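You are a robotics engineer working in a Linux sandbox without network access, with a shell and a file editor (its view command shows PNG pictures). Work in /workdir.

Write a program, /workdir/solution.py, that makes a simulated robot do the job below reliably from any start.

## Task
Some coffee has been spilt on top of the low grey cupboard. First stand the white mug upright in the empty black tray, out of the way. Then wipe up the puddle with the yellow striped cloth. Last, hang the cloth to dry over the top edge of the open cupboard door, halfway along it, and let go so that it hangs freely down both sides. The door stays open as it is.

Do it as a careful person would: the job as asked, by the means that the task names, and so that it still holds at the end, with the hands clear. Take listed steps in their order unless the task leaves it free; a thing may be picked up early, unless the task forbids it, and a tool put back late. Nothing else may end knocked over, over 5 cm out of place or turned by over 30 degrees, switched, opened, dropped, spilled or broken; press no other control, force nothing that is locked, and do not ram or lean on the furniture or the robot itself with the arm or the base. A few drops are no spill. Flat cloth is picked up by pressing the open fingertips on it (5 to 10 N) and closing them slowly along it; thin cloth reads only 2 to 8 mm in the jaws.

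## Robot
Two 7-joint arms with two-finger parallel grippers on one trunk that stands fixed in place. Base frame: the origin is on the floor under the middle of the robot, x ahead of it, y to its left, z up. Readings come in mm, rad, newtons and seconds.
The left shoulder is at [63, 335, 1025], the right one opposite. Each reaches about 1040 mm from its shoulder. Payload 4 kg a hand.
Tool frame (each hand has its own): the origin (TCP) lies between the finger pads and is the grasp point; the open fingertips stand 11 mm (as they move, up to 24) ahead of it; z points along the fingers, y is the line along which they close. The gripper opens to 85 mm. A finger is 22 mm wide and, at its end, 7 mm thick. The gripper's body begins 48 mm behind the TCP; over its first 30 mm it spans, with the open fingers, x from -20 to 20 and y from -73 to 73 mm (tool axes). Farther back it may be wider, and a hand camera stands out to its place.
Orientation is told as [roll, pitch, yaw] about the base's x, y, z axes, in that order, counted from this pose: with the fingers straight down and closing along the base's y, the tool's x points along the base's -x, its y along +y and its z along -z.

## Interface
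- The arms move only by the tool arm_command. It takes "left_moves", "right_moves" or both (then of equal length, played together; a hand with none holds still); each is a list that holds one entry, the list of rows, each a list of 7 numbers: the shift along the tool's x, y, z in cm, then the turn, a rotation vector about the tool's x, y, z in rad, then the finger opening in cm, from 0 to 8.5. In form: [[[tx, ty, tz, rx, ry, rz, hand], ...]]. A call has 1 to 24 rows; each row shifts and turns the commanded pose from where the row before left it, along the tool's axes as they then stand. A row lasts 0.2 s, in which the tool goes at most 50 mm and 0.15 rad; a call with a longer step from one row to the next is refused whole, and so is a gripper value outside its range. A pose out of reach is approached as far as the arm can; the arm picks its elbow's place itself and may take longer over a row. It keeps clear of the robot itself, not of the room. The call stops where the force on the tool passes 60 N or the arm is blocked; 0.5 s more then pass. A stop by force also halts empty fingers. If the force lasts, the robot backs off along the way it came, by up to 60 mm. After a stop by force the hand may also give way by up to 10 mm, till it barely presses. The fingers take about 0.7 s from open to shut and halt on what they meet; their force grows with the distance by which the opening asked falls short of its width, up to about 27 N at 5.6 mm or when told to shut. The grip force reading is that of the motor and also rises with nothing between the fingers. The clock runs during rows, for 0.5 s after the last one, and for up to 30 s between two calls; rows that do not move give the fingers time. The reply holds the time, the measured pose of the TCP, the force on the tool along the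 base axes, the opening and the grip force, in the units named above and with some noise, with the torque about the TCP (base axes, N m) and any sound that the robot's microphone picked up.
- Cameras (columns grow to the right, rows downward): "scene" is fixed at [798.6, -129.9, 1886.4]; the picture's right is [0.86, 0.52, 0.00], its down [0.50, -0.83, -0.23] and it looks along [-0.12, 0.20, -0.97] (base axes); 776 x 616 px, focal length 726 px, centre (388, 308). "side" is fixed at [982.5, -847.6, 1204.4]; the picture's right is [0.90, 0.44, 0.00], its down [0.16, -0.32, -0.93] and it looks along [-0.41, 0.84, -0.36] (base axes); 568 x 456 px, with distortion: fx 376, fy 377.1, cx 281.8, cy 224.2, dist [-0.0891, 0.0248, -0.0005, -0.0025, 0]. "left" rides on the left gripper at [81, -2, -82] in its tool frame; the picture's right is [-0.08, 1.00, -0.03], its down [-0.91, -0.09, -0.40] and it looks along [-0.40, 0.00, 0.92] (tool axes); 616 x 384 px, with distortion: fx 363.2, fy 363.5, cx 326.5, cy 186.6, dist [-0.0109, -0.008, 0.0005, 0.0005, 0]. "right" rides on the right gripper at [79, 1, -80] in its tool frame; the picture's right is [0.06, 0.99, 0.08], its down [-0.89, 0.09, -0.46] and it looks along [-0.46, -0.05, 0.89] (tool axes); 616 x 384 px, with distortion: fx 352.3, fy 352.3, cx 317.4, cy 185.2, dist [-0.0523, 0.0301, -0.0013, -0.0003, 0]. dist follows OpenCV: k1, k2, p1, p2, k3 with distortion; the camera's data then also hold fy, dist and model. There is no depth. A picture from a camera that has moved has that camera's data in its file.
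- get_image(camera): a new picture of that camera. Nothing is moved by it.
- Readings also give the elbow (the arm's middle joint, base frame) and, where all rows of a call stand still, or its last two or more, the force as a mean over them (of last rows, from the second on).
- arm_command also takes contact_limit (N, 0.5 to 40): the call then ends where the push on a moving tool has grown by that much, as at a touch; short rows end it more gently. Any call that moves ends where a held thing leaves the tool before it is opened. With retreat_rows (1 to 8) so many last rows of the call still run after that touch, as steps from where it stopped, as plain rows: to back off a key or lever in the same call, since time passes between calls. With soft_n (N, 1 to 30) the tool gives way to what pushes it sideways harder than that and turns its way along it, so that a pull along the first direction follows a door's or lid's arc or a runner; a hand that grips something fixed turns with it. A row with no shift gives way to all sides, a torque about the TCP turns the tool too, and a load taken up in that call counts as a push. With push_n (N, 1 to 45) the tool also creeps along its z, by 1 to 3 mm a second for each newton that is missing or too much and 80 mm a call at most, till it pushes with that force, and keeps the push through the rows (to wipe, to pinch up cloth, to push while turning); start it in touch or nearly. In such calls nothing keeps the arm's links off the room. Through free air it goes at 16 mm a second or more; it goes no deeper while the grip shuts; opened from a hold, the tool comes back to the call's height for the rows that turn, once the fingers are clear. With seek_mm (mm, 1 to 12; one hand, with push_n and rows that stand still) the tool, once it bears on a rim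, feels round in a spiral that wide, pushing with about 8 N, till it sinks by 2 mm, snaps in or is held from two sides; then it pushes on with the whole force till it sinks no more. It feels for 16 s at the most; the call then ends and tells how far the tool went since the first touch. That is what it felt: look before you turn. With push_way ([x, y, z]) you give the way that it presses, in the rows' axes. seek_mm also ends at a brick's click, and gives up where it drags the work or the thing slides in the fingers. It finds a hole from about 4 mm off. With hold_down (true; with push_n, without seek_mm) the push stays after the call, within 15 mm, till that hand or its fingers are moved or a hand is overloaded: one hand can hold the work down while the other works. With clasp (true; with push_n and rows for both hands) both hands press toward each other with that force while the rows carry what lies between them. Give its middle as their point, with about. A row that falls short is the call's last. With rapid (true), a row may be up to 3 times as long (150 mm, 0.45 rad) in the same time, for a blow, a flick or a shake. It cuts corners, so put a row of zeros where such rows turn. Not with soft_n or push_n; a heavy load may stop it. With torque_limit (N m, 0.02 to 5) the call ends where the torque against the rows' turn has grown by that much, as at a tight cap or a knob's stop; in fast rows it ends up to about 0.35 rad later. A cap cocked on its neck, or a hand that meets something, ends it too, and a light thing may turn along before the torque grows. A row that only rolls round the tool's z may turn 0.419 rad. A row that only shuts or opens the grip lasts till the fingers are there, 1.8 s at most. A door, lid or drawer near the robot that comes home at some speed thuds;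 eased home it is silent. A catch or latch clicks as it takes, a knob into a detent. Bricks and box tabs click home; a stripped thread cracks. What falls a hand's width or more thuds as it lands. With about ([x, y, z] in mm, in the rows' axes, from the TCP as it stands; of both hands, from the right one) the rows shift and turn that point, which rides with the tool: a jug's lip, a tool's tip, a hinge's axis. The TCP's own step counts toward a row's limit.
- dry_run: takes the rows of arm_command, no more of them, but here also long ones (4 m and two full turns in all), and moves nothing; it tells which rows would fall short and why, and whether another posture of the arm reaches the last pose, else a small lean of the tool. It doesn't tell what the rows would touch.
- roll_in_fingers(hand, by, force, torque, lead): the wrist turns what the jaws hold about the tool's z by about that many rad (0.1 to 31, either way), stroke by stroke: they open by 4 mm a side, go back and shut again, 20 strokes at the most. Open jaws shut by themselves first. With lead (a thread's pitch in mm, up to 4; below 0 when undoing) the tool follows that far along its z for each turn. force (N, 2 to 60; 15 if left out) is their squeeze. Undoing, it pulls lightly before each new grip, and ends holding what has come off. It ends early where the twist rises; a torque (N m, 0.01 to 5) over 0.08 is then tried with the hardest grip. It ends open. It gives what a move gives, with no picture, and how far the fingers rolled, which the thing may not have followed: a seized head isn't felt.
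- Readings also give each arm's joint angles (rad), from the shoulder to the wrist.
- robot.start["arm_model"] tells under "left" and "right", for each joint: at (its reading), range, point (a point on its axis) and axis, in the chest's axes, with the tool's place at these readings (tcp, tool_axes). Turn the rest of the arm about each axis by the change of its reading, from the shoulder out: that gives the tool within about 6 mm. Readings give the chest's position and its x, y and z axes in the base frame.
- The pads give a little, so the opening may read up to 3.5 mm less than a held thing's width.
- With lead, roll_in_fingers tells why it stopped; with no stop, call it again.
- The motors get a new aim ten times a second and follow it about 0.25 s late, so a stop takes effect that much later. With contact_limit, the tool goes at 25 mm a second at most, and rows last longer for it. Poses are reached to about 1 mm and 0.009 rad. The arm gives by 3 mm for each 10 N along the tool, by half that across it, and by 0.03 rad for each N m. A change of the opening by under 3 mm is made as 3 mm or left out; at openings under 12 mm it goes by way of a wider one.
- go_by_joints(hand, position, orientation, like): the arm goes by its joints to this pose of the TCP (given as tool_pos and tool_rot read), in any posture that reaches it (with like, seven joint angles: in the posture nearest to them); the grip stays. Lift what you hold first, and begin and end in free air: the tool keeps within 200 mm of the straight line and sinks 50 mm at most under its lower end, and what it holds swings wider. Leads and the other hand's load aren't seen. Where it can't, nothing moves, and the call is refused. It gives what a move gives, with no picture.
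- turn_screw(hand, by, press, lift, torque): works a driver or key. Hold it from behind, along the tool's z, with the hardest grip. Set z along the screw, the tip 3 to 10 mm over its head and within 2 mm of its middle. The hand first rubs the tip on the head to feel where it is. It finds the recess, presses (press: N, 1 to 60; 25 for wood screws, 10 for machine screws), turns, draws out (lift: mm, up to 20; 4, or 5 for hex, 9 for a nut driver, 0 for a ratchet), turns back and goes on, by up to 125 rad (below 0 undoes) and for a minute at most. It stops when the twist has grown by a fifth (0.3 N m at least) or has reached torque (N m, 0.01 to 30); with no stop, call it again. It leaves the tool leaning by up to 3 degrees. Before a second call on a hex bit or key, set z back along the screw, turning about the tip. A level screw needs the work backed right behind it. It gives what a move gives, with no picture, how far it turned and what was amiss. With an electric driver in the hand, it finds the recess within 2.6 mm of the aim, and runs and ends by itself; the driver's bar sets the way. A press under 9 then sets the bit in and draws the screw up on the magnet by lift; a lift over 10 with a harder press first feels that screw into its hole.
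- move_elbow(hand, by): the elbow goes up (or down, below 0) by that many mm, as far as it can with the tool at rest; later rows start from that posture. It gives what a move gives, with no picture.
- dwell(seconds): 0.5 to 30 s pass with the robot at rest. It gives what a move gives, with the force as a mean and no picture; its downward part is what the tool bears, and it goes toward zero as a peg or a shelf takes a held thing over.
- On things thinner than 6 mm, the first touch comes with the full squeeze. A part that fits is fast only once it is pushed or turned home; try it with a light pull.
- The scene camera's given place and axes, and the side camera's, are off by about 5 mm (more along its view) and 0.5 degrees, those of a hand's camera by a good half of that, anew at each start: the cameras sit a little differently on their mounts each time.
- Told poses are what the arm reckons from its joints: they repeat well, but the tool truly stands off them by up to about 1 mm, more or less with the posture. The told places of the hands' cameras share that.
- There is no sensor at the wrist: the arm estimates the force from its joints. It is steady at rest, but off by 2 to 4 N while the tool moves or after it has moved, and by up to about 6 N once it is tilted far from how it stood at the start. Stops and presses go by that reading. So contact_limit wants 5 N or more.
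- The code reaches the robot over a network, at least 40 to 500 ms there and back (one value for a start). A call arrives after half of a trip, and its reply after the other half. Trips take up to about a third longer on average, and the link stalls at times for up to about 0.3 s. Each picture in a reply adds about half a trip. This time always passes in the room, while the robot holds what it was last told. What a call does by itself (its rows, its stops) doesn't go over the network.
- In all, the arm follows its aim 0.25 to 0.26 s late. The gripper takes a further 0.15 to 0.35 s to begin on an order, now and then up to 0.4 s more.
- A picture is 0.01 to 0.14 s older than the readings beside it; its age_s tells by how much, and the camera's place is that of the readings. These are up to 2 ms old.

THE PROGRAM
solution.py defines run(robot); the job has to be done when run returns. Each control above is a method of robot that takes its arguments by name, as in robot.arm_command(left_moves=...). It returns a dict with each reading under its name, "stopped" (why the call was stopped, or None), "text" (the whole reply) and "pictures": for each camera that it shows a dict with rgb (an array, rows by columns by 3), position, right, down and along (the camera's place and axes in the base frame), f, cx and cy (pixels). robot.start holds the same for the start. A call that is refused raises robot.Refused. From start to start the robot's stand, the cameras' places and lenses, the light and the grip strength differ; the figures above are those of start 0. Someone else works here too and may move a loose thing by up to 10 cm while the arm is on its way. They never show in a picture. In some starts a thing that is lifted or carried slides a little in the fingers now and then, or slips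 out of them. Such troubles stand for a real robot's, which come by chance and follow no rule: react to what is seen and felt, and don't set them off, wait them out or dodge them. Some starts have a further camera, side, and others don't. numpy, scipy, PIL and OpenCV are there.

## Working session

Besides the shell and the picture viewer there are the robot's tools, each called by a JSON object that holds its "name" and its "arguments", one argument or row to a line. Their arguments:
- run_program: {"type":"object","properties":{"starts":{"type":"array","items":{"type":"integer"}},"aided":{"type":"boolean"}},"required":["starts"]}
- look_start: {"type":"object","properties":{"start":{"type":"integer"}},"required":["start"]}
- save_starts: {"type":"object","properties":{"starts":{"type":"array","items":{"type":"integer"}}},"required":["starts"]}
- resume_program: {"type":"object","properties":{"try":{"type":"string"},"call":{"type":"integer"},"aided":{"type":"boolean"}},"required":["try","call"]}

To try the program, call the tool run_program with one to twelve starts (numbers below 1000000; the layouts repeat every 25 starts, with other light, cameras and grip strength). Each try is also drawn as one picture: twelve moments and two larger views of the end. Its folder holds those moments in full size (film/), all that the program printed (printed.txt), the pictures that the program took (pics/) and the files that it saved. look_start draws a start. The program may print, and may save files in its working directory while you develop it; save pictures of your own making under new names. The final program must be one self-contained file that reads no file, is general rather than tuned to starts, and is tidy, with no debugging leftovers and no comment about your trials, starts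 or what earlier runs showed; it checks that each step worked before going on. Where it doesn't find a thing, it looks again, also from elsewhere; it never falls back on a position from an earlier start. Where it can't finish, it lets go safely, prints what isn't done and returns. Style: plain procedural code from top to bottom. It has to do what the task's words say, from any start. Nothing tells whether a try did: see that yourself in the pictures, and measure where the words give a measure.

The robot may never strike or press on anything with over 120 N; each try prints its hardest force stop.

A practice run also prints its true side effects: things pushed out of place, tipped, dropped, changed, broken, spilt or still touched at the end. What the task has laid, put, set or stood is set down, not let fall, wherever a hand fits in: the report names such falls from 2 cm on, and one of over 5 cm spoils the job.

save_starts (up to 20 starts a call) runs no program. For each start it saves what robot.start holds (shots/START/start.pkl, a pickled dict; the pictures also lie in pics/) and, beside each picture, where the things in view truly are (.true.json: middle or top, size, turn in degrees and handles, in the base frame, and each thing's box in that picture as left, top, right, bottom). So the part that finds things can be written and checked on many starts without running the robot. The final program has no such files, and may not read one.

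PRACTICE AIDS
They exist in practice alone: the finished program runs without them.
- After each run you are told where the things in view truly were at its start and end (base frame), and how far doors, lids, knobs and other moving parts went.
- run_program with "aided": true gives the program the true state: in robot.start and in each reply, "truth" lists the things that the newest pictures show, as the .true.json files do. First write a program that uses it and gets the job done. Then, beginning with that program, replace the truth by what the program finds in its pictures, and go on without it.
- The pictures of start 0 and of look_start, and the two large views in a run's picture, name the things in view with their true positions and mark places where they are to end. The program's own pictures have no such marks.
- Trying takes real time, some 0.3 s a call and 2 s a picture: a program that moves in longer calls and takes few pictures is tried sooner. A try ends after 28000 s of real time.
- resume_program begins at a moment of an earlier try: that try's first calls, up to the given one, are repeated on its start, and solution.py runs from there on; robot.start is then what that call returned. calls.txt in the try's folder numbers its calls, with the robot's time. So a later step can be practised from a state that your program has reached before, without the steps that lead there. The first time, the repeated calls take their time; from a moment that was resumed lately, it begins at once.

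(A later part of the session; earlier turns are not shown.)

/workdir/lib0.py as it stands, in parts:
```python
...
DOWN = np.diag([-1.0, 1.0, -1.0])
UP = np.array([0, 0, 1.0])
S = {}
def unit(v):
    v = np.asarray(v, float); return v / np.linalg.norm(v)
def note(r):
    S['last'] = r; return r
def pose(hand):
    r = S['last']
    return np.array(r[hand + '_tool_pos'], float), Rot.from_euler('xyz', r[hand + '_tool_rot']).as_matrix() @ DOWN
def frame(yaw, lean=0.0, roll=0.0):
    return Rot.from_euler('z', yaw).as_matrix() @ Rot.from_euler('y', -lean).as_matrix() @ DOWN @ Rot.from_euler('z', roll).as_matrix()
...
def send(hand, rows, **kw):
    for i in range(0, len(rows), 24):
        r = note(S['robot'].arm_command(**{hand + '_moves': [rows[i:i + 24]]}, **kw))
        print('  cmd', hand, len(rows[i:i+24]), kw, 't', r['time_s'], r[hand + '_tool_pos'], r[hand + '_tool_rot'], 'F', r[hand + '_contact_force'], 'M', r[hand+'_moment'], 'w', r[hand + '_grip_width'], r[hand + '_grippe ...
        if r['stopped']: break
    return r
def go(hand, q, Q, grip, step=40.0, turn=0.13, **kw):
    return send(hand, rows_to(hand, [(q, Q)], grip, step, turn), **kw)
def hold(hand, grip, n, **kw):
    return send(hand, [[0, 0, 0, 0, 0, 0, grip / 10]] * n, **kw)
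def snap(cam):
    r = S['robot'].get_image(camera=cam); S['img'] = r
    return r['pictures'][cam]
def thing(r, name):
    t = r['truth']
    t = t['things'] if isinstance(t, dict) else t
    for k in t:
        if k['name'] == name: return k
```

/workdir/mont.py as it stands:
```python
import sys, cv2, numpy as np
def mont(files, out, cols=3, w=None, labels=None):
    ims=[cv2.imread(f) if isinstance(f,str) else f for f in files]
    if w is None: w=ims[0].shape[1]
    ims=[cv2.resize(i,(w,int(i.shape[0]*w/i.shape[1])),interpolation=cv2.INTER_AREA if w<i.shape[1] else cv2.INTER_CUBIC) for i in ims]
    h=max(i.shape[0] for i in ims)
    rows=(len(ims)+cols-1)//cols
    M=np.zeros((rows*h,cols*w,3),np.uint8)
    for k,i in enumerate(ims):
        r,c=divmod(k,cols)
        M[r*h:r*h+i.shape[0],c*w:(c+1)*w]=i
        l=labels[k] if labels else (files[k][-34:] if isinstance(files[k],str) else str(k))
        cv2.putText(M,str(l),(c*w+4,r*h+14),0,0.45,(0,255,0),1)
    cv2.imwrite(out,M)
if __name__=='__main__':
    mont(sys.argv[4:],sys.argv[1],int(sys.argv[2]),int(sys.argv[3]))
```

View /workdir/tmp/m1.png

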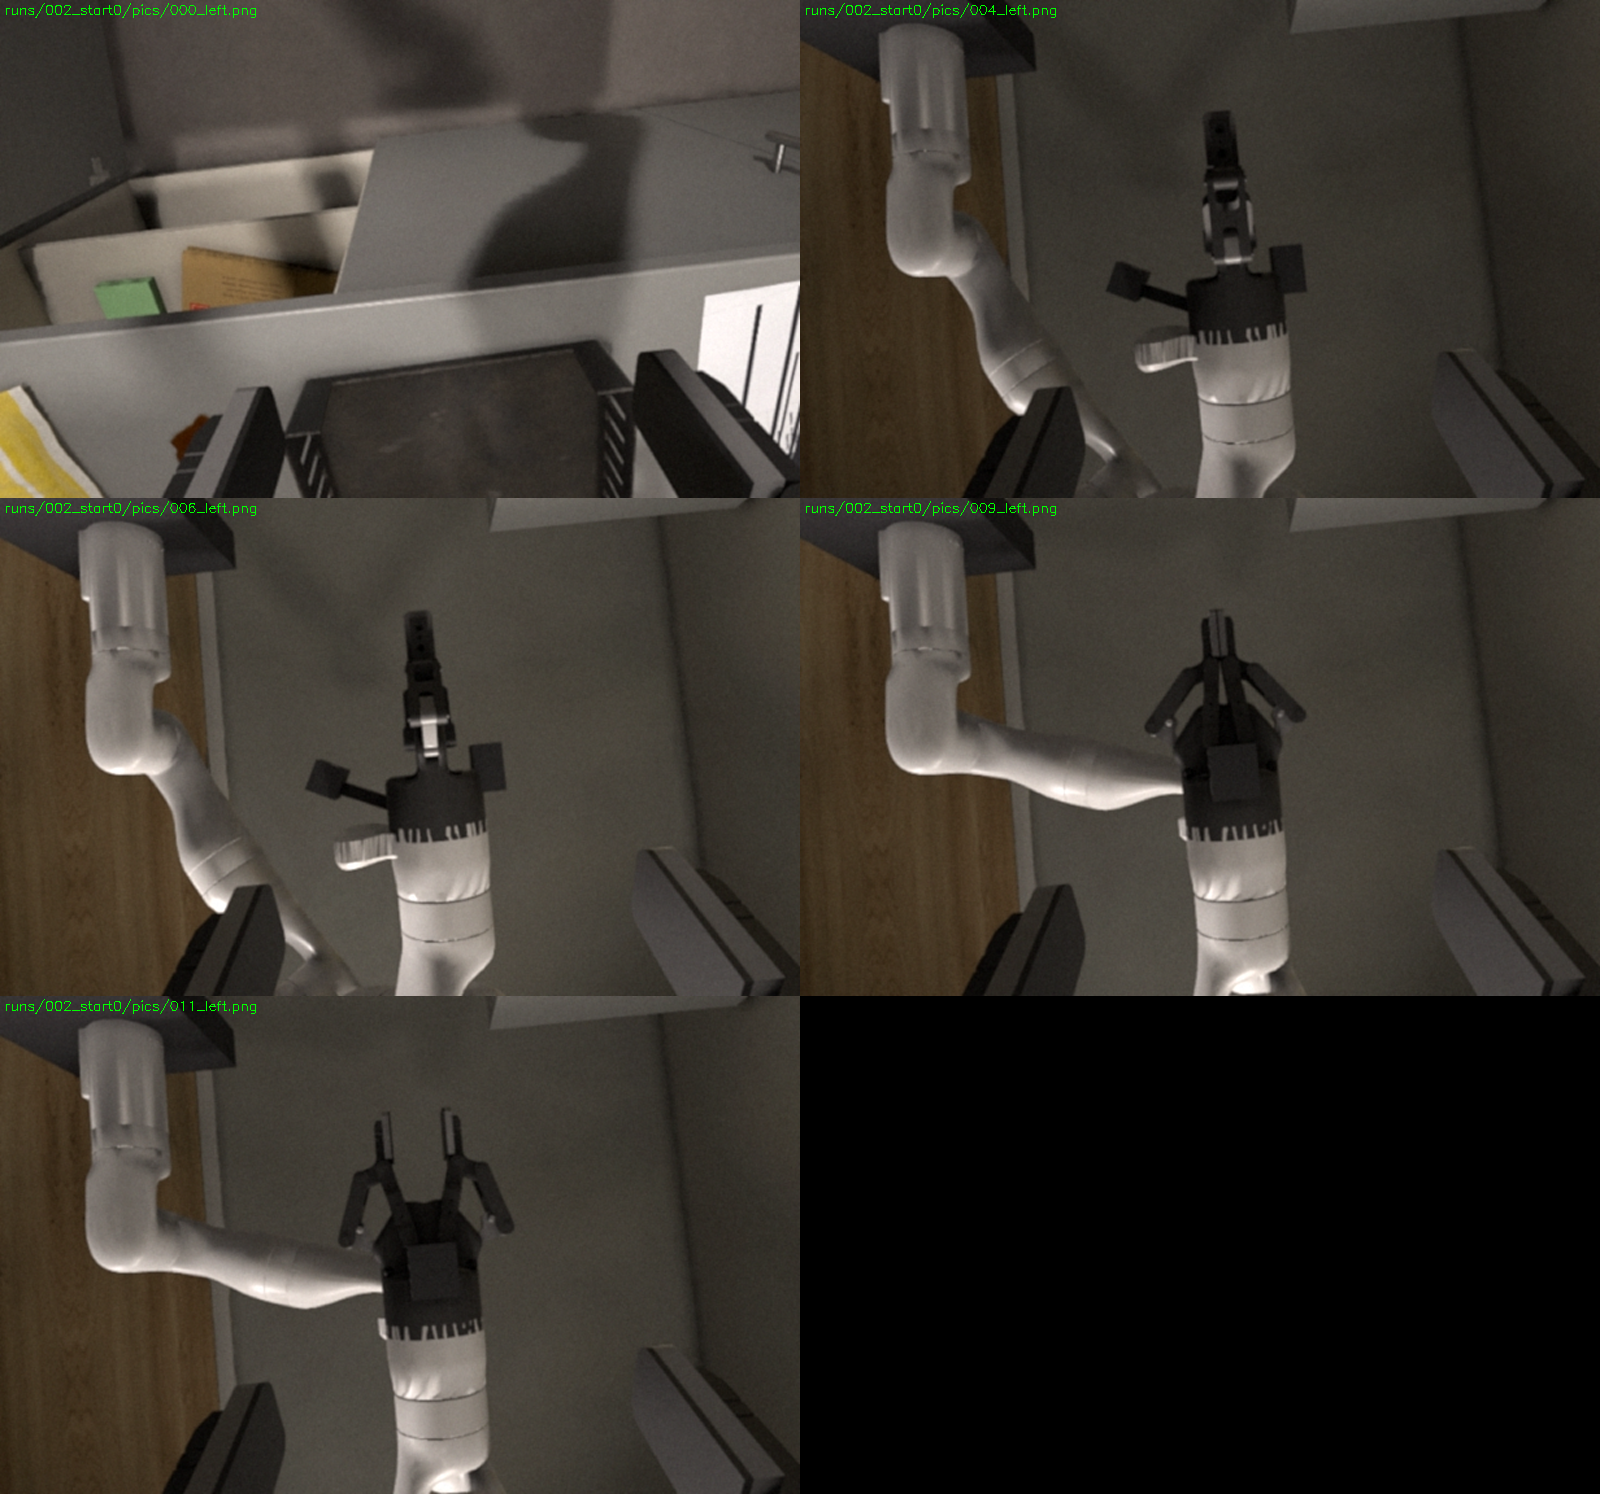

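View /workdir/runs/002_start0/film.png

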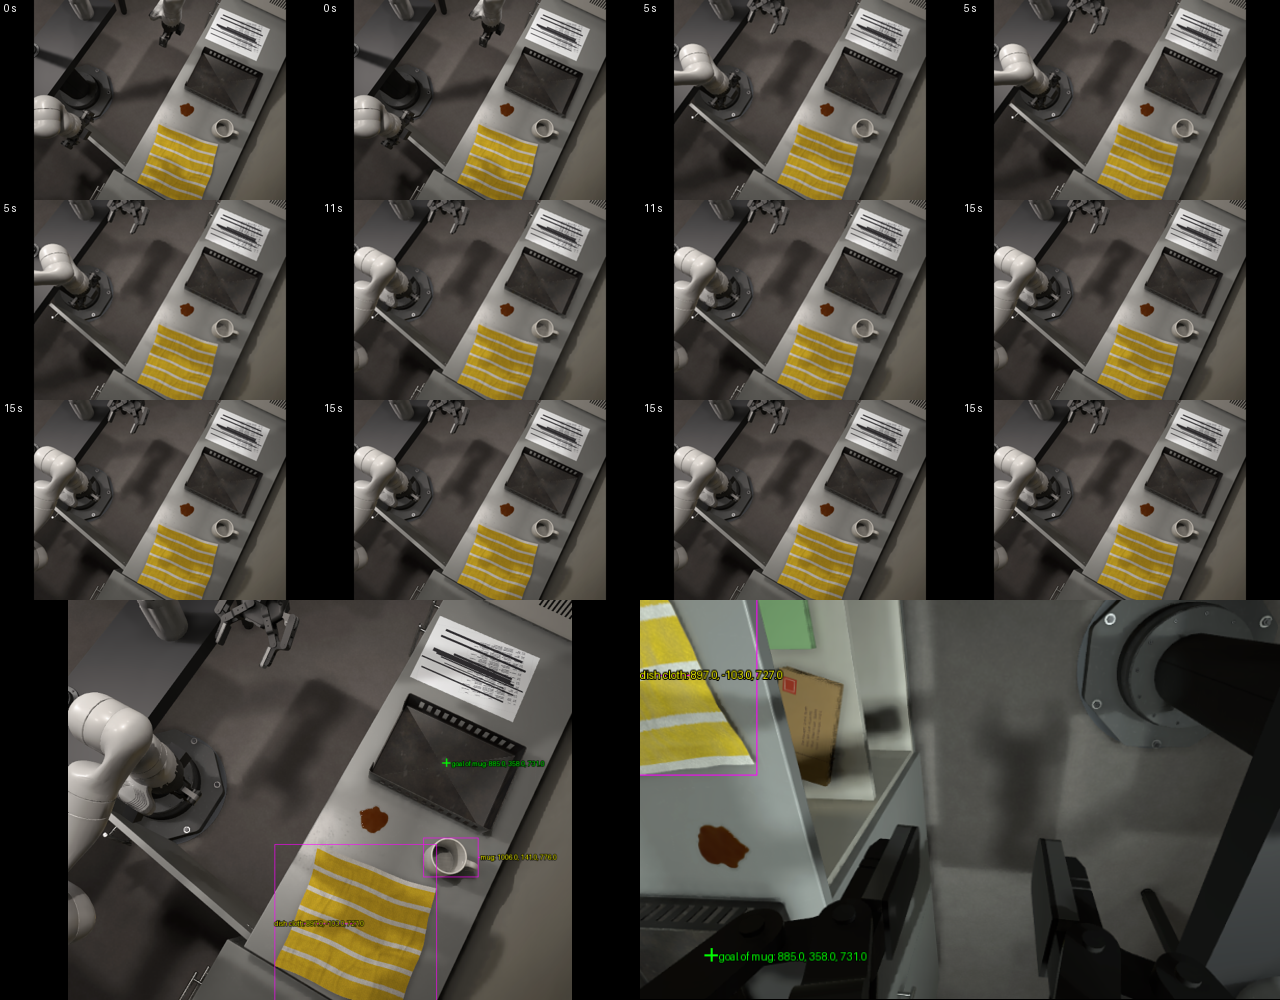

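```bash
cd /workdir; cat > cam.py <<'E'
import numpy as np, cv2, pickle, json
def project(pic, P):
    d = np.asarray(P, float) - pic['position']
    z = d @ pic['along']; zz = np.maximum(z, 1e-6)
    x, y = d @ pic['right'] / zz, d @ pic['down'] / zz
    k1, k2, p1, p2, k3 = pic.get('dist', np.zeros(5))
    r2 = x * x + y * y
    bad = (z < 10) | (r2 > 2.0)
    r2=np.minimum(r2,2.0)
    g = 1 + r2 * (k1 + r2 * (k2 + r2 * k3))
    u = (x * g + 2 * p1 * x * y + p2 * (r2 + 2 * x * x)) * pic['f'] + pic['cx']
    v = (y * g + p1 * (r2 + 2 * y * y) + 2 * p2 * x * y) * pic.get('fy', pic['f']) + pic['cy']
    return np.stack([np.where(bad, -1e4, u), np.where(bad, -1e4, v)], -1)
def rays(pic, uv):
    uv = np.asarray(uv, float).reshape(-1, 1, 2)
    K = np.array([[pic['f'], 0, pic['cx']], [0, pic.get('fy', pic['f']), pic['cy']], [0, 0, 1]])
    n = cv2.undistortPoints(uv, K, np.asarray(pic.get('dist', np.zeros(5)), float))[:, 0]
    return n[:, :1] * pic['right'] + n[:, 1:] * pic['down'] + pic['along']
def on_level(pic, uv, z):
    d = rays(pic, uv)
    return pic['position'] + d * ((z - pic['position'][2]) / d[:, 2:])
def ortho(pic, o, ex, ey, nx, ny, res):
    gx, gy = np.meshgrid(np.arange(nx) * res, np.arange(ny) * res)
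    P = np.asarray(o, float) + gx[..., None] * np.asarray(ex) + gy[..., None] * np.asarray(ey)
    m = project(pic, P).astype(np.float32)
    return cv2.remap(pic['rgb'], m[..., 0], m[..., 1], cv2.INTER_LINEAR)
def tri(obs):
    A = np.zeros((3, 3)); b = np.zeros(3)
    for pic, uv in obs:
        d = rays(pic, uv)[0]; d /= np.linalg.norm(d); M = np.eye(3) - np.outer(d, d); A += M; b += M @ pic['position']
    return np.linalg.solve(A, b)
def start(i): return pickle.load(open(f'/workdir/shots/{i}/start.pkl', 'rb'))
def truth(i):
    o={}
    for c in ('scene','side','left','right'):
        try:
            for k in json.load(open(f'/workdir/shots/{i}/pics/000_{c}.true.json'))['things']: o[k['name']]=k
        except FileNotFoundError: pass
    return o
def load(f):
    p = {k: (np.array(v, float) if isinstance(v, list) else v) for k, v in json.load(open(f[:-4] + '.json')).items()}
    p['rgb'] = cv2.imread(f)[..., ::-1].copy(); return p
E
python3 - <<'E'
from cam import *
from mont import mont
ims=[]
for i in range(15):
    s=start(i); t=truth(i); tr=t['letter tray']; a=np.radians(tr['yaw']+90); z=tr['foot_top_z'][0]
    n=np.array([np.cos(a),np.sin(a),0]); e=np.array([np.sin(a),-np.cos(a),0])
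    c=np.array(t['dish cloth']['centre']); c[2]=z-10
    im=ortho(s['pictures']['scene'],c-700*e+300*n,e,-n,440,440,2.5)
    ims.append((255*(im[...,::-1]/255.)**0.7).astype(np.uint8))
mont(ims,'tmp/m1.png',4)
s=start(2)['pictures']
s=start(0)['pictures']
E
```

```text
(no output)
```

View /workdir/tmp/m1.png

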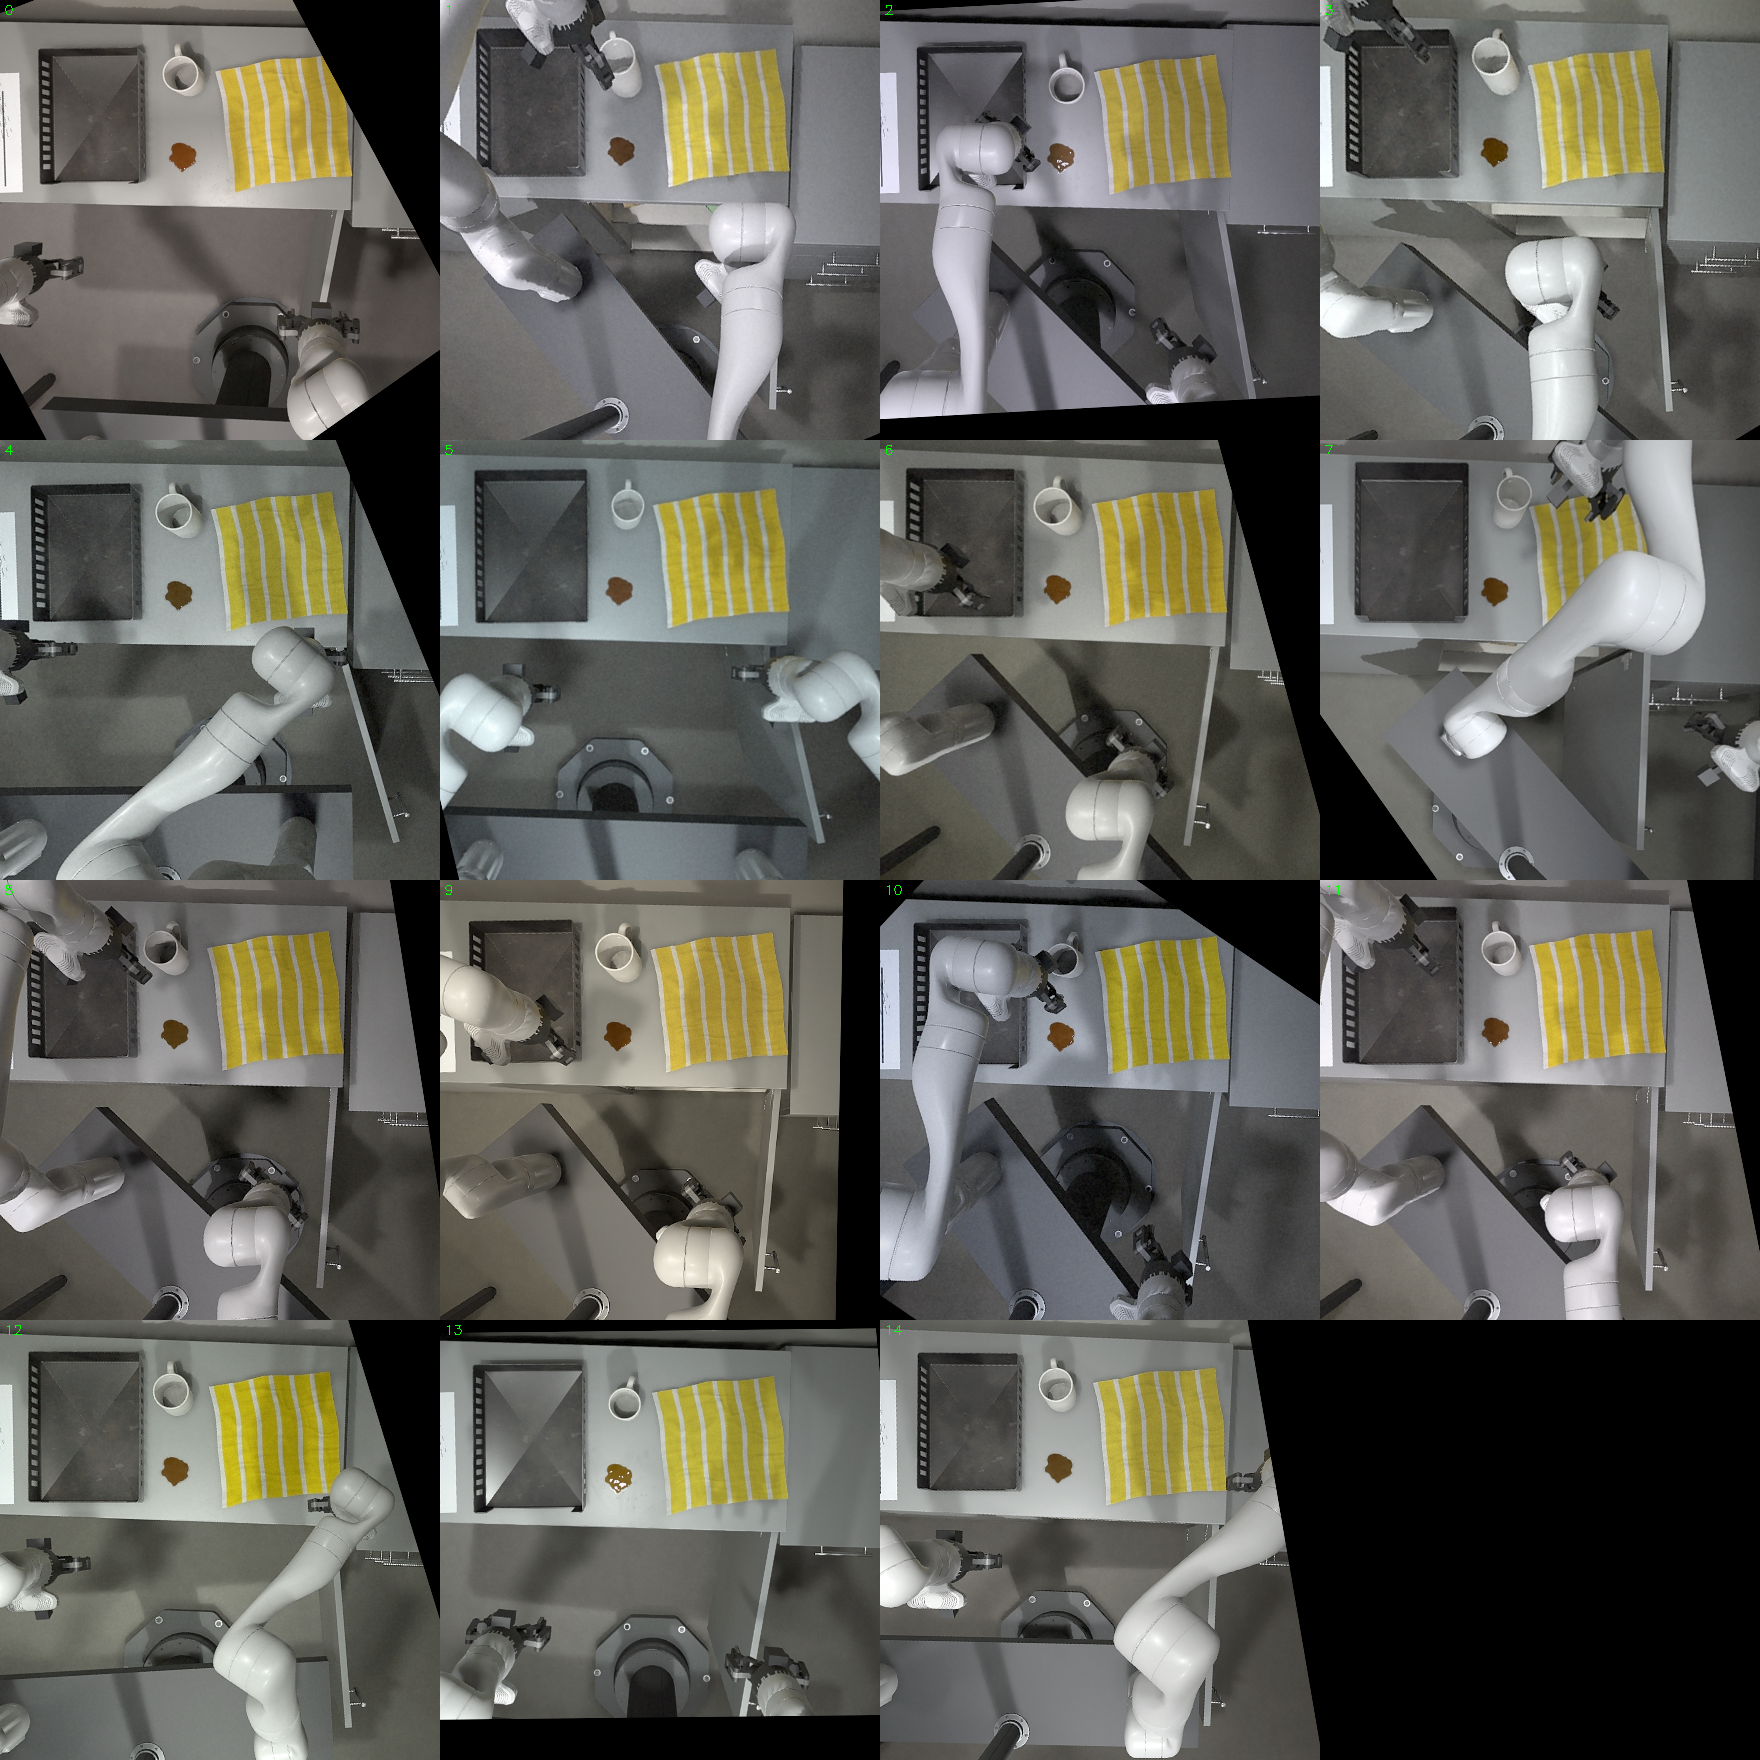

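```bash
cd /workdir; cat >> lib0.py <<'E'
SH = {'left': np.array([60, 330, 1025.]), 'right': np.array([60, -330, 1025.])}
def heading(hand, p): return np.arctan2(p[1]-SH[hand][1], p[0]-SH[hand][0])
def lean_for(hand, p, yaw, reach=690, lo=0.0):
    for l in np.arange(lo, 1.3, 0.02):
        if np.linalg.norm(p - 310 * frame(yaw, l)[:, 2] - SH[hand]) < reach: break
    return l
def jgo(hand, p, R):
    h = heading(hand, np.asarray(p) - 310 * R[:, 2])
    like = [float(-h if hand == 'left' else h), 0.5, 0, 1.5, 0, 1.1, 0]
    r = note(S['robot'].go_by_joints(hand=hand, position=[float(x) for x in p], orientation=[float(x) for x in Rot.from_matrix(R @ DOWN.T).as_euler('xyz')], like=like))
    print('  jgo', hand, r['time_s'], r[hand + '_tool_pos'], r[hand + '_tool_rot'], r[hand + '_joint angles'], r['stopped'])
    return r
def hv(a): return np.array([np.cos(a), np.sin(a), 0])
E
cat lib0.py > solution.py; cat >> solution.py <<'E'
def run(robot):
    S['robot'] = robot; r0 = note(robot.start)
    mug, tray, cl = thing(r0, 'mug'), thing(r0, 'letter tray'), thing(r0, 'dish cloth')
    z0, zt = mug['foot_top_z']; R = mug['size'][1] / 2
    c = np.array(mug['centre']) - (mug['size'][0] / 2 - R) * hv(np.radians(mug['yaw'])); c[2] = zt
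    h = 'left'
    yaw = heading(h, c); lean = lean_for(h, c, yaw, lo=0.1); F = frame(yaw, lean, np.pi)
    jgo(h, c + 180 * UP - 40*hv(yaw), frame(yaw, 0.4, np.pi))
    snap(h)
    side = hv(yaw + np.pi / 2)
    g = c + (R - 2.5) * side - 5 * UP
    go(h, g + 70 * UP, F, 30); snap(h)
    go(h, g, F, 30, step=15)
    hold(h, 0, 5); snap(h)
    go(h, g + 90 * UP, F, 0, step=15); hold(h,0,3); snap(h); snap('side'); print(thing(S['img'], 'mug'))
    t = np.array(tray['centre']); t[2] = zt
    go(h, g + t - c + 90 * UP, F, 0, step=25); print(S['last'][h+'_joint angles'])
    go(h, g + t - c + 15 * UP, F, 0, step=15)
    go(h, g + t - c - 10 * UP, F, 0, step=3, contact_limit=6)
    snap('side'); print(thing(S['img'], 'mug'))
    hold(h, 30, 5)
    go(h, g + t - c + 100 * UP, F, 30, step=25); snap(h); print(thing(S['img'], 'mug'))
    C = np.array(cl['own_corners'])
    mid = C.mean(0); e = (C[0] + C[1]) / 2
    n = unit(mid - e); yaw = np.arctan2(n[1], n[0])
    g = e + 35 * n; F = frame(yaw, 0, np.pi)
    go(h, g + 200 * UP, F, 85); snap(h)
    go(h, g + 30 * UP, F, 85)
    go(h, g, F, 85, step=3, contact_limit=6)
    send(h, [[0,0,0,0,0,0,w] for w in [8.5]*3+list(np.linspace(8.0,0,17))+[0]*3], push_n=8)
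    snap(h); snap('side')
    go(h, g + 100 * UP, F, 0, step=20); snap('side'); snap('scene')
    go(h, g + 380 * UP, F, 0, step=25); snap('side'); snap('scene'); snap(h); print(thing(S['img'], 'dish cloth'))
E
```

```text
(no output)
```

{"name": "run_program", "arguments": {
  "starts": [2],
  "aided": true
}}

```text
start 2: the program ran to its end; ended at 67 s after 32 calls; force stops 0; side effects: dish cloth is still touched; dish cloth was laid on the spill, not wiped over it; picture: runs/003_start2/film.png
truly, at the start (base frame, mm): mug middle [590.0, 594.0, 782.0], turned 55.0 degrees; tray top [368.0, 688.0, 737.0], turned -45.0 degrees; dish cloth middle [684.0, 353.0, 734.0], its own corners [[464.0, 323.0, 734.0], [705.0, 140.0, 734.0], [894.0, 379.0, 734.0], [653.0, 562.0, 734.0]], 100% lying open; letter tray middle [368.0, 688.0, 765.0], turned -45.0 degrees
truly, at the end (base frame, mm): mug middle [380.0, 705.0, 786.0], turned 55.0 degrees; tray top [368.0, 688.0, 737.0], turned -45.0 degrees; dish cloth middle [623.0, 271.0, 983.0], its own corners [[580.0, 212.0, 982.0], [590.0, 234.0, 977.0], [624.0, 202.0, 835.0], [597.0, 326.0, 838.0]], 21% lying open
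9.0]]}
  cmd left 10 {} t 23.0 [352.0, 721.9, 915.7] [0.004, 0.103, -2.7] F [0.3, -1.1, -3.3] M [0.37, 0.11, 0.22] w 6.4 50.4 stop None
[-0.785, 0.496, 0.267, 1.667, -0.232, 0.923, 0.71]
  cmd left 5 {} t 24.8 [352.1, 722.5, 840.0] [-0.001, 0.099, -2.693] F [0.8, 0.6, -2.8] M [0.02, 0.27, 0.02] w 6.4 51.0 stop None
  cmd left 9 {'contact_limit': 6} t 27.0 [351.5, 722.5, 830.7] [0.004, 0.101, -2.693] F [-1.0, -0.2, -3.0] M [0.03, -0.09, -0.02] w 6.4 50.3 stop stopped in row 7 (left hand): the force on the tool changed by as much as was asked; the commanded pose now lies on the row's line, as far along as the tool got
{'name': 'mug', 'centre': [380.0, 705.0, 786.0], 'size': [119.0, 80.0, 98.0], 'yaw': 56.0, 'tilt': 0, 'foot_top_z': [737.0, 836.0], 'handles': [[411.0, 750.0, 795.0]]}
  cmd left 5 {} t 29.8 [351.7, 722.4, 830.8] [-0.005, 0.098, -2.695] F [-0.6, 0.9, -0.8] M [-0.18, -0.02, -0.05] w 29.9 0.1 stop None
  cmd left 4 {} t 31.5 [351.3, 720.9, 926.2] [0.002, 0.105, -2.693] F [0.3, 0.3, -0.7] M [-0.03, 0.1, -0.07] w 29.9 0.1 stop None
{'name': 'mug', 'centre': [380.0, 705.0, 786.0], 'size': [119.0, 80.0, 98.0], 'yaw': 55.0, 'tilt': 0, 'foot_top_z': [737.0, 835.0], 'handles': [[411.0, 750.0, 794.0]]}
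  cmd left 14 {} t 36.4 [604.0, 259.2, 933.3] [-0.002, -0.006, -2.247] F [0.0, -1.3, -0.7] M [0.25, -0.12, 0.05] w 85.1 0.1 stop None
  cmd left 5 {} t 39.6 [606.6, 258.5, 764.0] [-0.004, 0.003, -2.24] F [0.2, 0.5, -0.4] M [-0.09, 0.08, 0.13] w 85.1 0.1 stop None
  cmd left 11 {'contact_limit': 6} t 42.3 [606.9, 259.2, 745.4] [0.002, 0.002, -2.239] F [-0.3, -0.4, 0.9] M [0.03, 0.01, 0.06] w 85.1 0.2 stop stopped in row 9 (left hand): the force on the tool changed by as much as was asked; the commanded pose now lies on the row's line, as far along as the tool got
  cmd left 23 {'push_n': 8} t 58.4 [608.1, 258.5, 758.5] [0.007, 0.004, -2.238] F [0.0, 0.5, 7.6] M [-0.08, 0.2, 0.03] w 4.0 5.8 stop None
  cmd left 4 {} t 61.2 [605.6, 258.7, 829.4] [-0.003, 0.0, -2.237] F [0.9, -0.6, -0.1] M [0.12, 0.08, 0.03] w 2.0 50.7 stop None
  cmd left 12 {} t 65.4 [607.1, 259.7, 1113.1] [-0.004, -0.006, -2.245] F [-0.6, 0.3, -2.1] M [0.0, -0.01, 0.03] w 2.0 51.1 stop None
{'name': 'dish cloth', 'centre': [621.0, 270.0, 983.0], 'corners': [[537.0, 324.0, 985.0], [580.0, 200.0, 896.0], [705.0, 237.0, 879.0], [695.0, 313.0, 874.0]], 'top_z': 1125.0, 'own_corners': [[576.0, 215.0, 981.0], [585.0, 237.0, 977.0], [608.0, 202.0, 836.0], [600.0, 329.0, 838.0]], 'lies_open': 0.2}
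```

```bash
cd /workdir; head -12 runs/003_start2/printed.txt | cut -c1-250; python3 mont.py tmp/m1.png 4 480 $(ls runs/003_start2/pics/*.png | grep -v /000_)
```

```text
  jgo left 8.1 [542.6, 560.3, 1011.4] [0.0, 0.4, -2.691] [-0.232, 0.309, 0.288, 1.695, -0.148, 0.754, 0.126] None
  cmd left 4 {} t 10.4 [563.2, 612.2, 895.6] [-0.002, 0.099, -2.7] F [0.6, 0.6, 0.0] M [-0.06, 0.07, 0.01] w 30.4 0.2 stop None
  cmd left 5 {} t 12.7 [562.9, 612.1, 826.4] [0.0, 0.101, -2.699] F [0.6, -1.1, -0.2] M [0.11, 0.05, 0.08] w 30.4 0.1 stop None
  cmd left 5 {} t 15.1 [562.5, 612.0, 826.5] [0.005, 0.101, -2.698] F [0.9, -0.8, 0.1] M [0.01, 0.01, 0.08] w 6.4 50.4 stop None
  cmd left 6 {} t 17.7 [562.9, 611.2, 915.5] [-0.003, 0.098, -2.689] F [0.3, -0.4, -3.9] M [0.07, 0.08, 0.08] w 6.4 50.2 stop None
  cmd left 3 {} t 19.1 [562.8, 611.7, 915.3] [-0.003, 0.098, -2.691] F [0.3, -0.2, -3.9] M [0.05, 0.08, 0.05] w 6.4 50.5 stop None
{'name': 'mug', 'centre': [591.0, 595.0, 871.0], 'size': [119.0, 80.0, 98.0], 'yaw': 56.0, 'tilt': 1, 'foot_top_z': [821.0, 920.0], 'handles': [[622.0, 640.0, 879.0]]}
  cmd left 10 {} t 23.0 [352.0, 721.9, 915.7] [0.004, 0.103, -2.7] F [0.3, -1.1, -3.3] M [0.37, 0.11, 0.22] w 6.4 50.4 stop None
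[-0.785, 0.496, 0.267, 1.667, -0.232, 0.923, 0.71]
  cmd left 5 {} t 24.8 [352.1, 722.5, 840.0] [-0.001, 0.099, -2.693] F [0.8, 0.6, -2.8] M [0.02, 0.27, 0.02] w 6.4 51.0 stop None
  cmd left 9 {'contact_limit': 6} t 27.0 [351.5, 722.5, 830.7] [0.004, 0.101, -2.693] F [-1.0, -0.2, -3.0] M [0.03, -0.09, -0.02] w 6.4 50.3 stop stopped in row 7 (left hand): the force on the tool changed by as much as was asked; the commanded pose 
{'name': 'mug', 'centre': [380.0, 705.0, 786.0], 'size': [119.0, 80.0, 98.0], 'yaw': 56.0, 'tilt': 0, 'foot_top_z': [737.0, 836.0], 'handles': [[411.0, 750.0, 795.0]]}
```

View /workdir/tmp/m1.png

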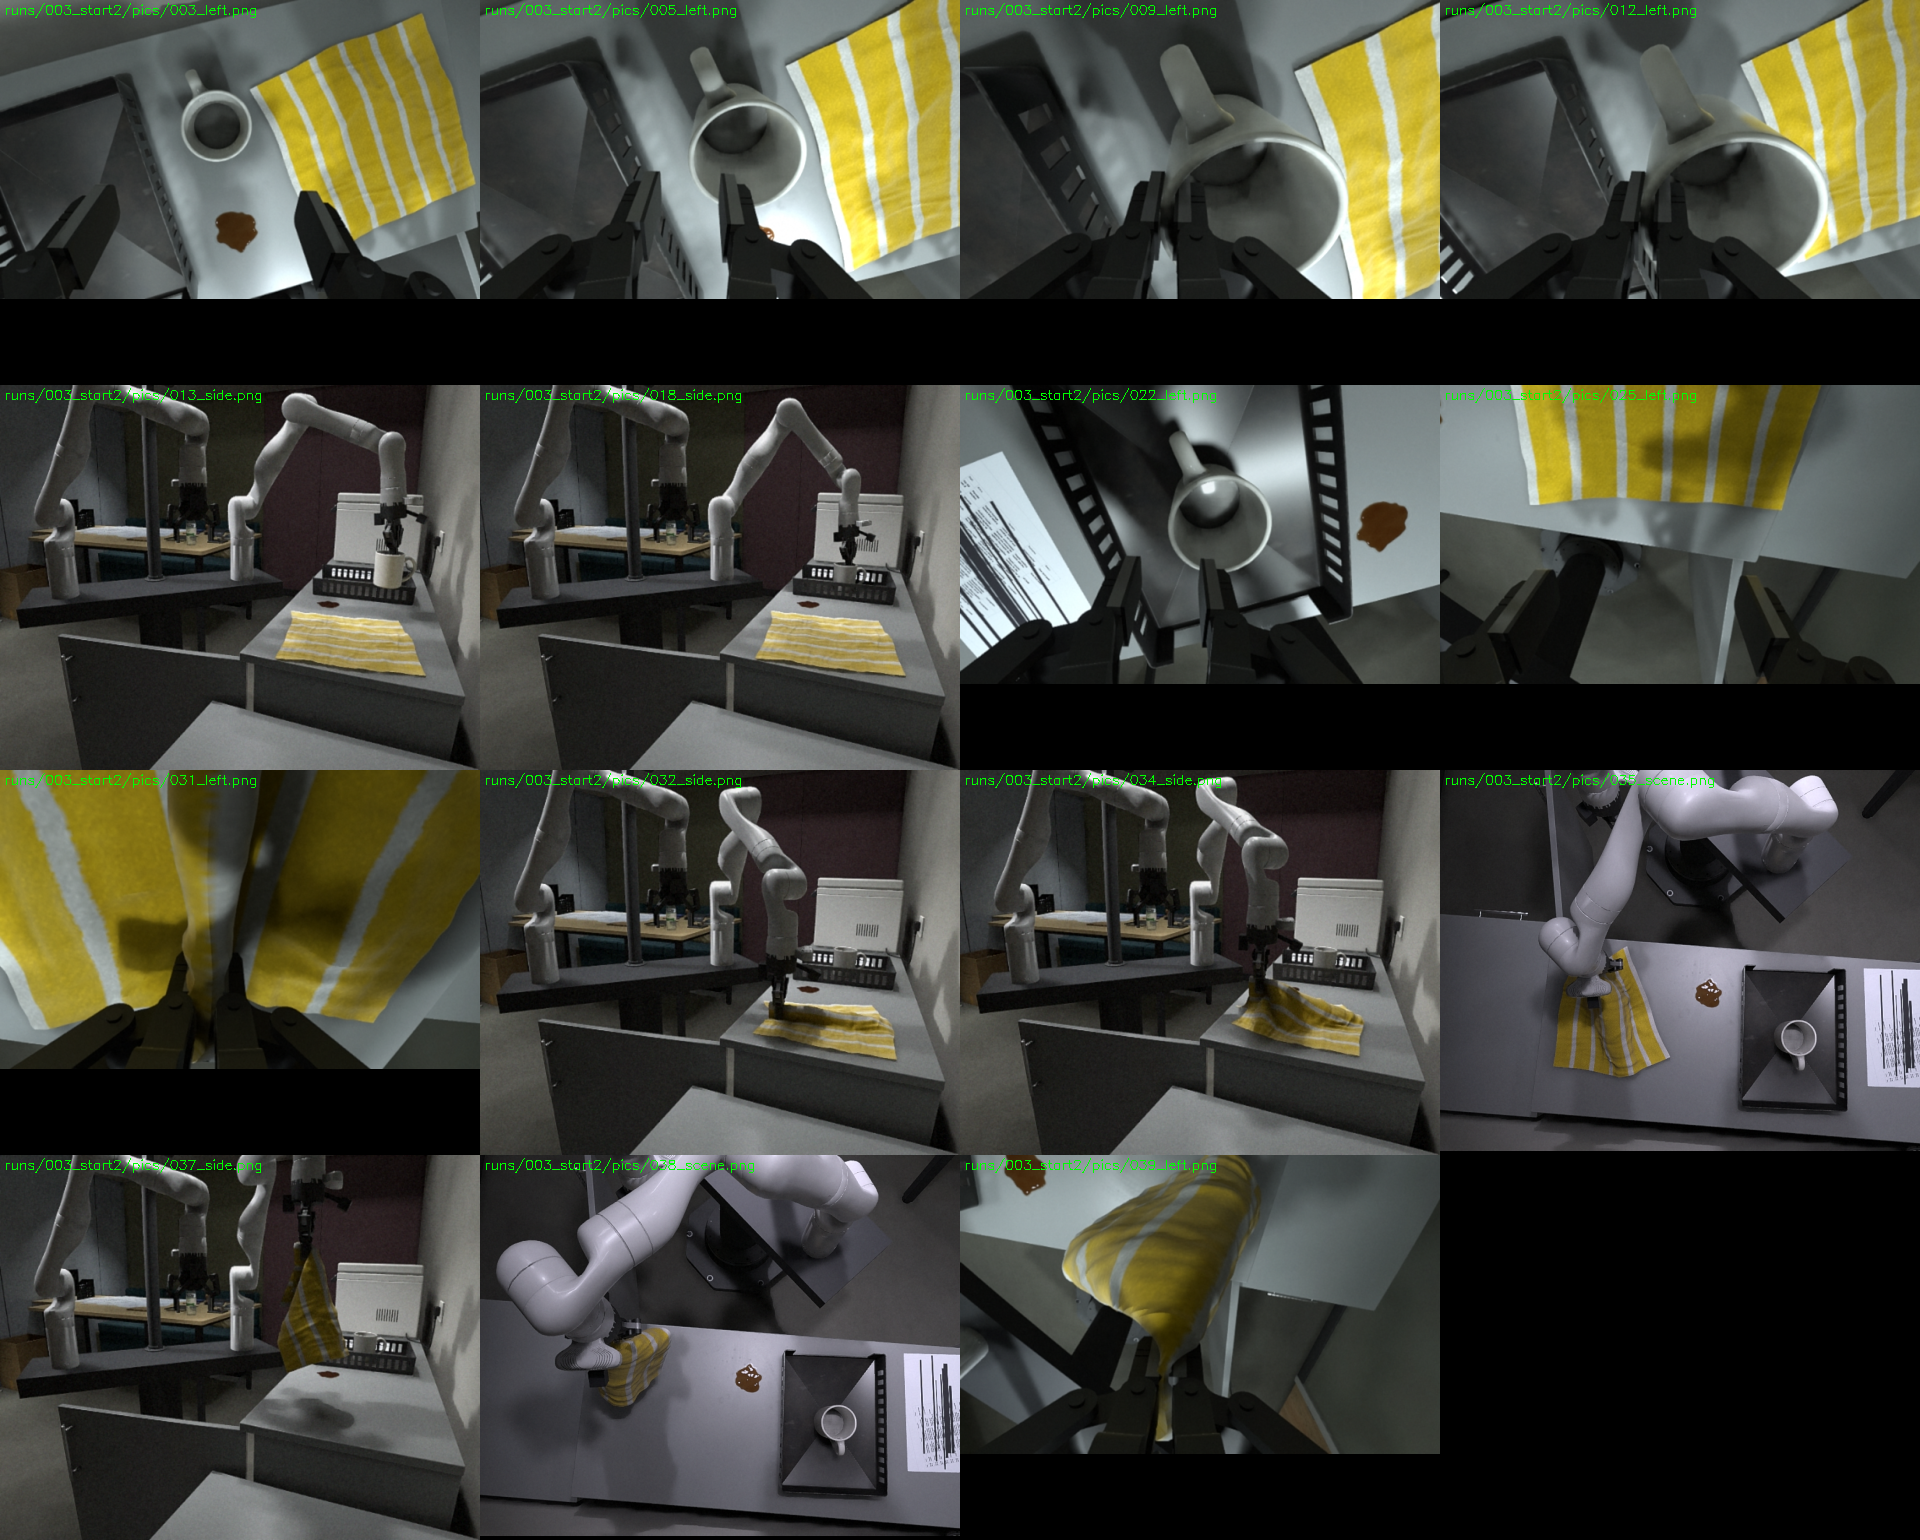

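```bash
cd /workdir; cat runs/003_start2/calls.txt | tr '\n' ';'; python3 - <<'E'
from cam import *
p=load('runs/003_start2/pics/000_scene.png')
print(on_level(p,[(434,361)],733))
print(on_level(p,[(195,265),(175,0)],710))
t=truth(2); a=np.radians(45); n=np.array([np.cos(a),np.sin(a),0]); e=np.array([np.sin(a),-np.cos(a),0]); c=np.array(t['dish cloth']['centre'])
for u,v in [(348,210),(371,398)]: print(c-700*e+300*n+2.5*u*e-2.5*v*n)
s=start(2)['pictures']
for z in (700,705,710,715): print(z,on_level(s['side'],[(72,282),(285,324)],z))
E
cat lib0.py > solution.py; cat >> solution.py <<'E'
def run(robot):
    S['robot'] = robot; r0 = note(robot.start); h='left'
    C = np.array([[464.0, 323.0, 734.0], [705.0, 140.0, 734.0], [894.0, 379.0, 734.0], [653.0, 562.0, 734.0]])
    pud = np.array([0,0,0.])
    mid = C.mean(0); e = (C[0] + C[3]) / 2
    n = unit(mid - e); a = unit(C[3]-C[0]); yaw = np.arctan2(a[1], a[0])
    g = e + 62 * n; F = frame(yaw, 0, np.pi)
    go(h, g + 200 * UP, F, 85)
    pic = snap('scene')
    go(h, g + 30 * UP, F, 70)
    go(h, g, F, 70, step=3, contact_limit=6)
    send(h, [[0,0,0,0,0,0,w] for w in [7]*3+list(np.linspace(6.5,0,14))+[0]*3], push_n=8)
    snap(h)
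    pud = np.array([443, 467, pose(h)[0][2]])
    go(h, pud - 45*n, F, 0, step=10, push_n=8)
    snap(h); snap('side'); snap('scene')
    g = pose(h)[0]
    go(h, g + 200 * UP + 100*n, F, 0, step=20); snap('side'); snap('scene')
    go(h, g + 380 * UP + 200*n, F, 0, step=25); snap('side'); snap('scene'); snap(h); print(thing(S['img'], 'dish cloth'))
E
```

```text
1 8.1 s go_by_joints;2 8.5 s get_image;3 10.4 s arm_command;4 10.7 s get_image;5 12.7 s arm_command;6 15.1 s arm_command;7 15.5 s get_image;8 17.7 s arm_command;9 19.1 s arm_command;10 19.4 s get_image;11 20.0 s get_image;12 23.0 s arm_command;13 24.8 s arm_command;14 27.0 s arm_command;15 27.4 s get_image;16 29.8 s arm_command;17 31.5 s arm_command;18 31.8 s get_image;19 36.4 s arm_command;20 36.7 s get_image;21 39.6 s arm_command;22 42.3 s arm_command;23 58.4 s arm_command;24 58.7 s get_image;25 59.2 s get_image;26 61.2 s arm_command;27 61.5 s get_image;28 62.0 s get_image;29 65.4 s arm_command;30 65.8 s get_image;31 66.3 s get_image;32 66.9 s get_image;[[443.18617532 464.21491691 733.        ]]
[[ 628.60797572   81.18698483  710.        ]
 [ 351.32083623 -308.6145338   710.        ]]
[645.10912703  73.69282143 734.        ]
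[ 353.4275798  -299.30600564  734.        ]
700 [[ 175.40111877 -339.00009323  700.        ]
 [ 594.79018423  102.58862143  700.        ]]
705 [[ 189.5982321  -336.78990925  705.        ]
 [ 603.51224449   99.03393969  705.        ]]
710 [[ 203.79534543 -334.57972526  710.        ]
 [ 612.23430475   95.47925794  710.        ]]
715 [[ 217.99245877 -332.36954128  715.        ]
 [ 620.956365     91.9245762   715.        ]]
```

{"name": "resume_program", "arguments": {
  "try": "003_start2",
  "call": 18,
  "aided": true
}}

```text
start 2: the program ran to its end; ended at 61 s after 17 calls; force stops 0; side effects: dish cloth is still touched; picture: runs/004_start2/film.png
truly, at the start (base frame, mm): mug middle [590.0, 594.0, 782.0], turned 55.0 degrees; tray top [368.0, 688.0, 737.0], turned -45.0 degrees; dish cloth middle [684.0, 353.0, 734.0], its own corners [[464.0, 323.0, 734.0], [705.0, 140.0, 734.0], [894.0, 379.0, 734.0], [653.0, 562.0, 734.0]], 100% lying open; letter tray middle [368.0, 688.0, 765.0], turned -45.0 degrees
truly, at the end (base frame, mm): mug middle [377.0, 708.0, 786.0], turned 54.0 degrees; tray top [364.0, 691.0, 737.0], turned -46.0 degrees; dish cloth middle [569.0, 377.0, 1023.0], its own corners [[543.0, 423.0, 1017.0], [517.0, 298.0, 884.0], [648.0, 361.0, 878.0], [546.0, 425.0, 1016.0]], 22% lying open
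  cmd left 11 {} t 35.0 [606.6, 404.2, 933.7] [-0.002, 0.0, -2.241] F [-0.5, -0.1, -0.4] M [0.0, 0.03, 0.01] w 85.1 0.2 stop None
  cmd left 5 {} t 37.4 [608.3, 405.5, 763.2] [0.002, -0.001, -2.243] F [1.1, -0.7, 0.1] M [0.19, 0.15, 0.03] w 70.4 0.0 stop None
  cmd left 10 {'contact_limit': 6} t 39.8 [608.4, 404.7, 750.5] [0.002, -0.001, -2.243] F [0.3, 0.0, 0.4] M [0.03, 0.14, 0.07] w 70.4 0.0 stop stopped in row 8 (left hand): the force on the tool changed by as much as was asked; the commanded pose now lies on the row's line, as far along as the tool got
  cmd left 20 {'push_n': 8} t 45.0 [611.0, 404.6, 758.5] [0.005, 0.009, -2.239] F [0.1, -0.1, 9.3] M [-0.1, 0.01, 0.06] w 2.0 51.1 stop None
  cmd left 23 {'push_n': 8} t 50.9 [407.3, 495.4, 758.5] [0.0, -0.002, -2.244] F [2.3, 0.2, 7.6] M [-0.09, -0.05, 0.11] w 2.0 51.0 stop None
  cmd left 12 {} t 55.8 [485.5, 436.6, 954.8] [0.0, -0.002, -2.236] F [0.6, -1.1, -0.4] M [0.14, 0.23, 0.09] w 2.0 50.9 stop None
  cmd left 9 {} t 59.5 [567.4, 373.8, 1137.4] [-0.002, -0.002, -2.236] F [-0.5, 1.1, -1.0] M [-0.06, -0.06, -0.07] w 2.0 51.1 stop None
{'name': 'dish cloth', 'centre': [569.0, 377.0, 1023.0], 'corners': [[475.0, 389.0, 1056.0], [517.0, 292.0, 885.0], [674.0, 389.0, 967.0], [634.0, 457.0, 1027.0]], 'top_z': 1142.0, 'own_corners': [[543.0, 421.0, 1016.0], [517.0, 292.0, 885.0], [653.0, 366.0, 879.0], [543.0, 424.0, 1016.0]], 'lies_open': 0.23}
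```

```bash
cd /workdir; ls runs/004_start2/pics/*.png | tr '\n' ' '; python3 mont.py tmp/m1.png 4 480 $(ls runs/004_start2/pics/*.png | tail -8)
```

```text
runs/004_start2/pics/023_left.png runs/004_start2/pics/026_scene.png runs/004_start2/pics/031_left.png runs/004_start2/pics/034_left.png runs/004_start2/pics/035_side.png runs/004_start2/pics/036_scene.png runs/004_start2/pics/038_side.png runs/004_start2/pics/039_scene.png runs/004_start2/pics/041_side.png runs/004_start2/pics/042_scene.png runs/004_start2/pics/043_left.png 
```

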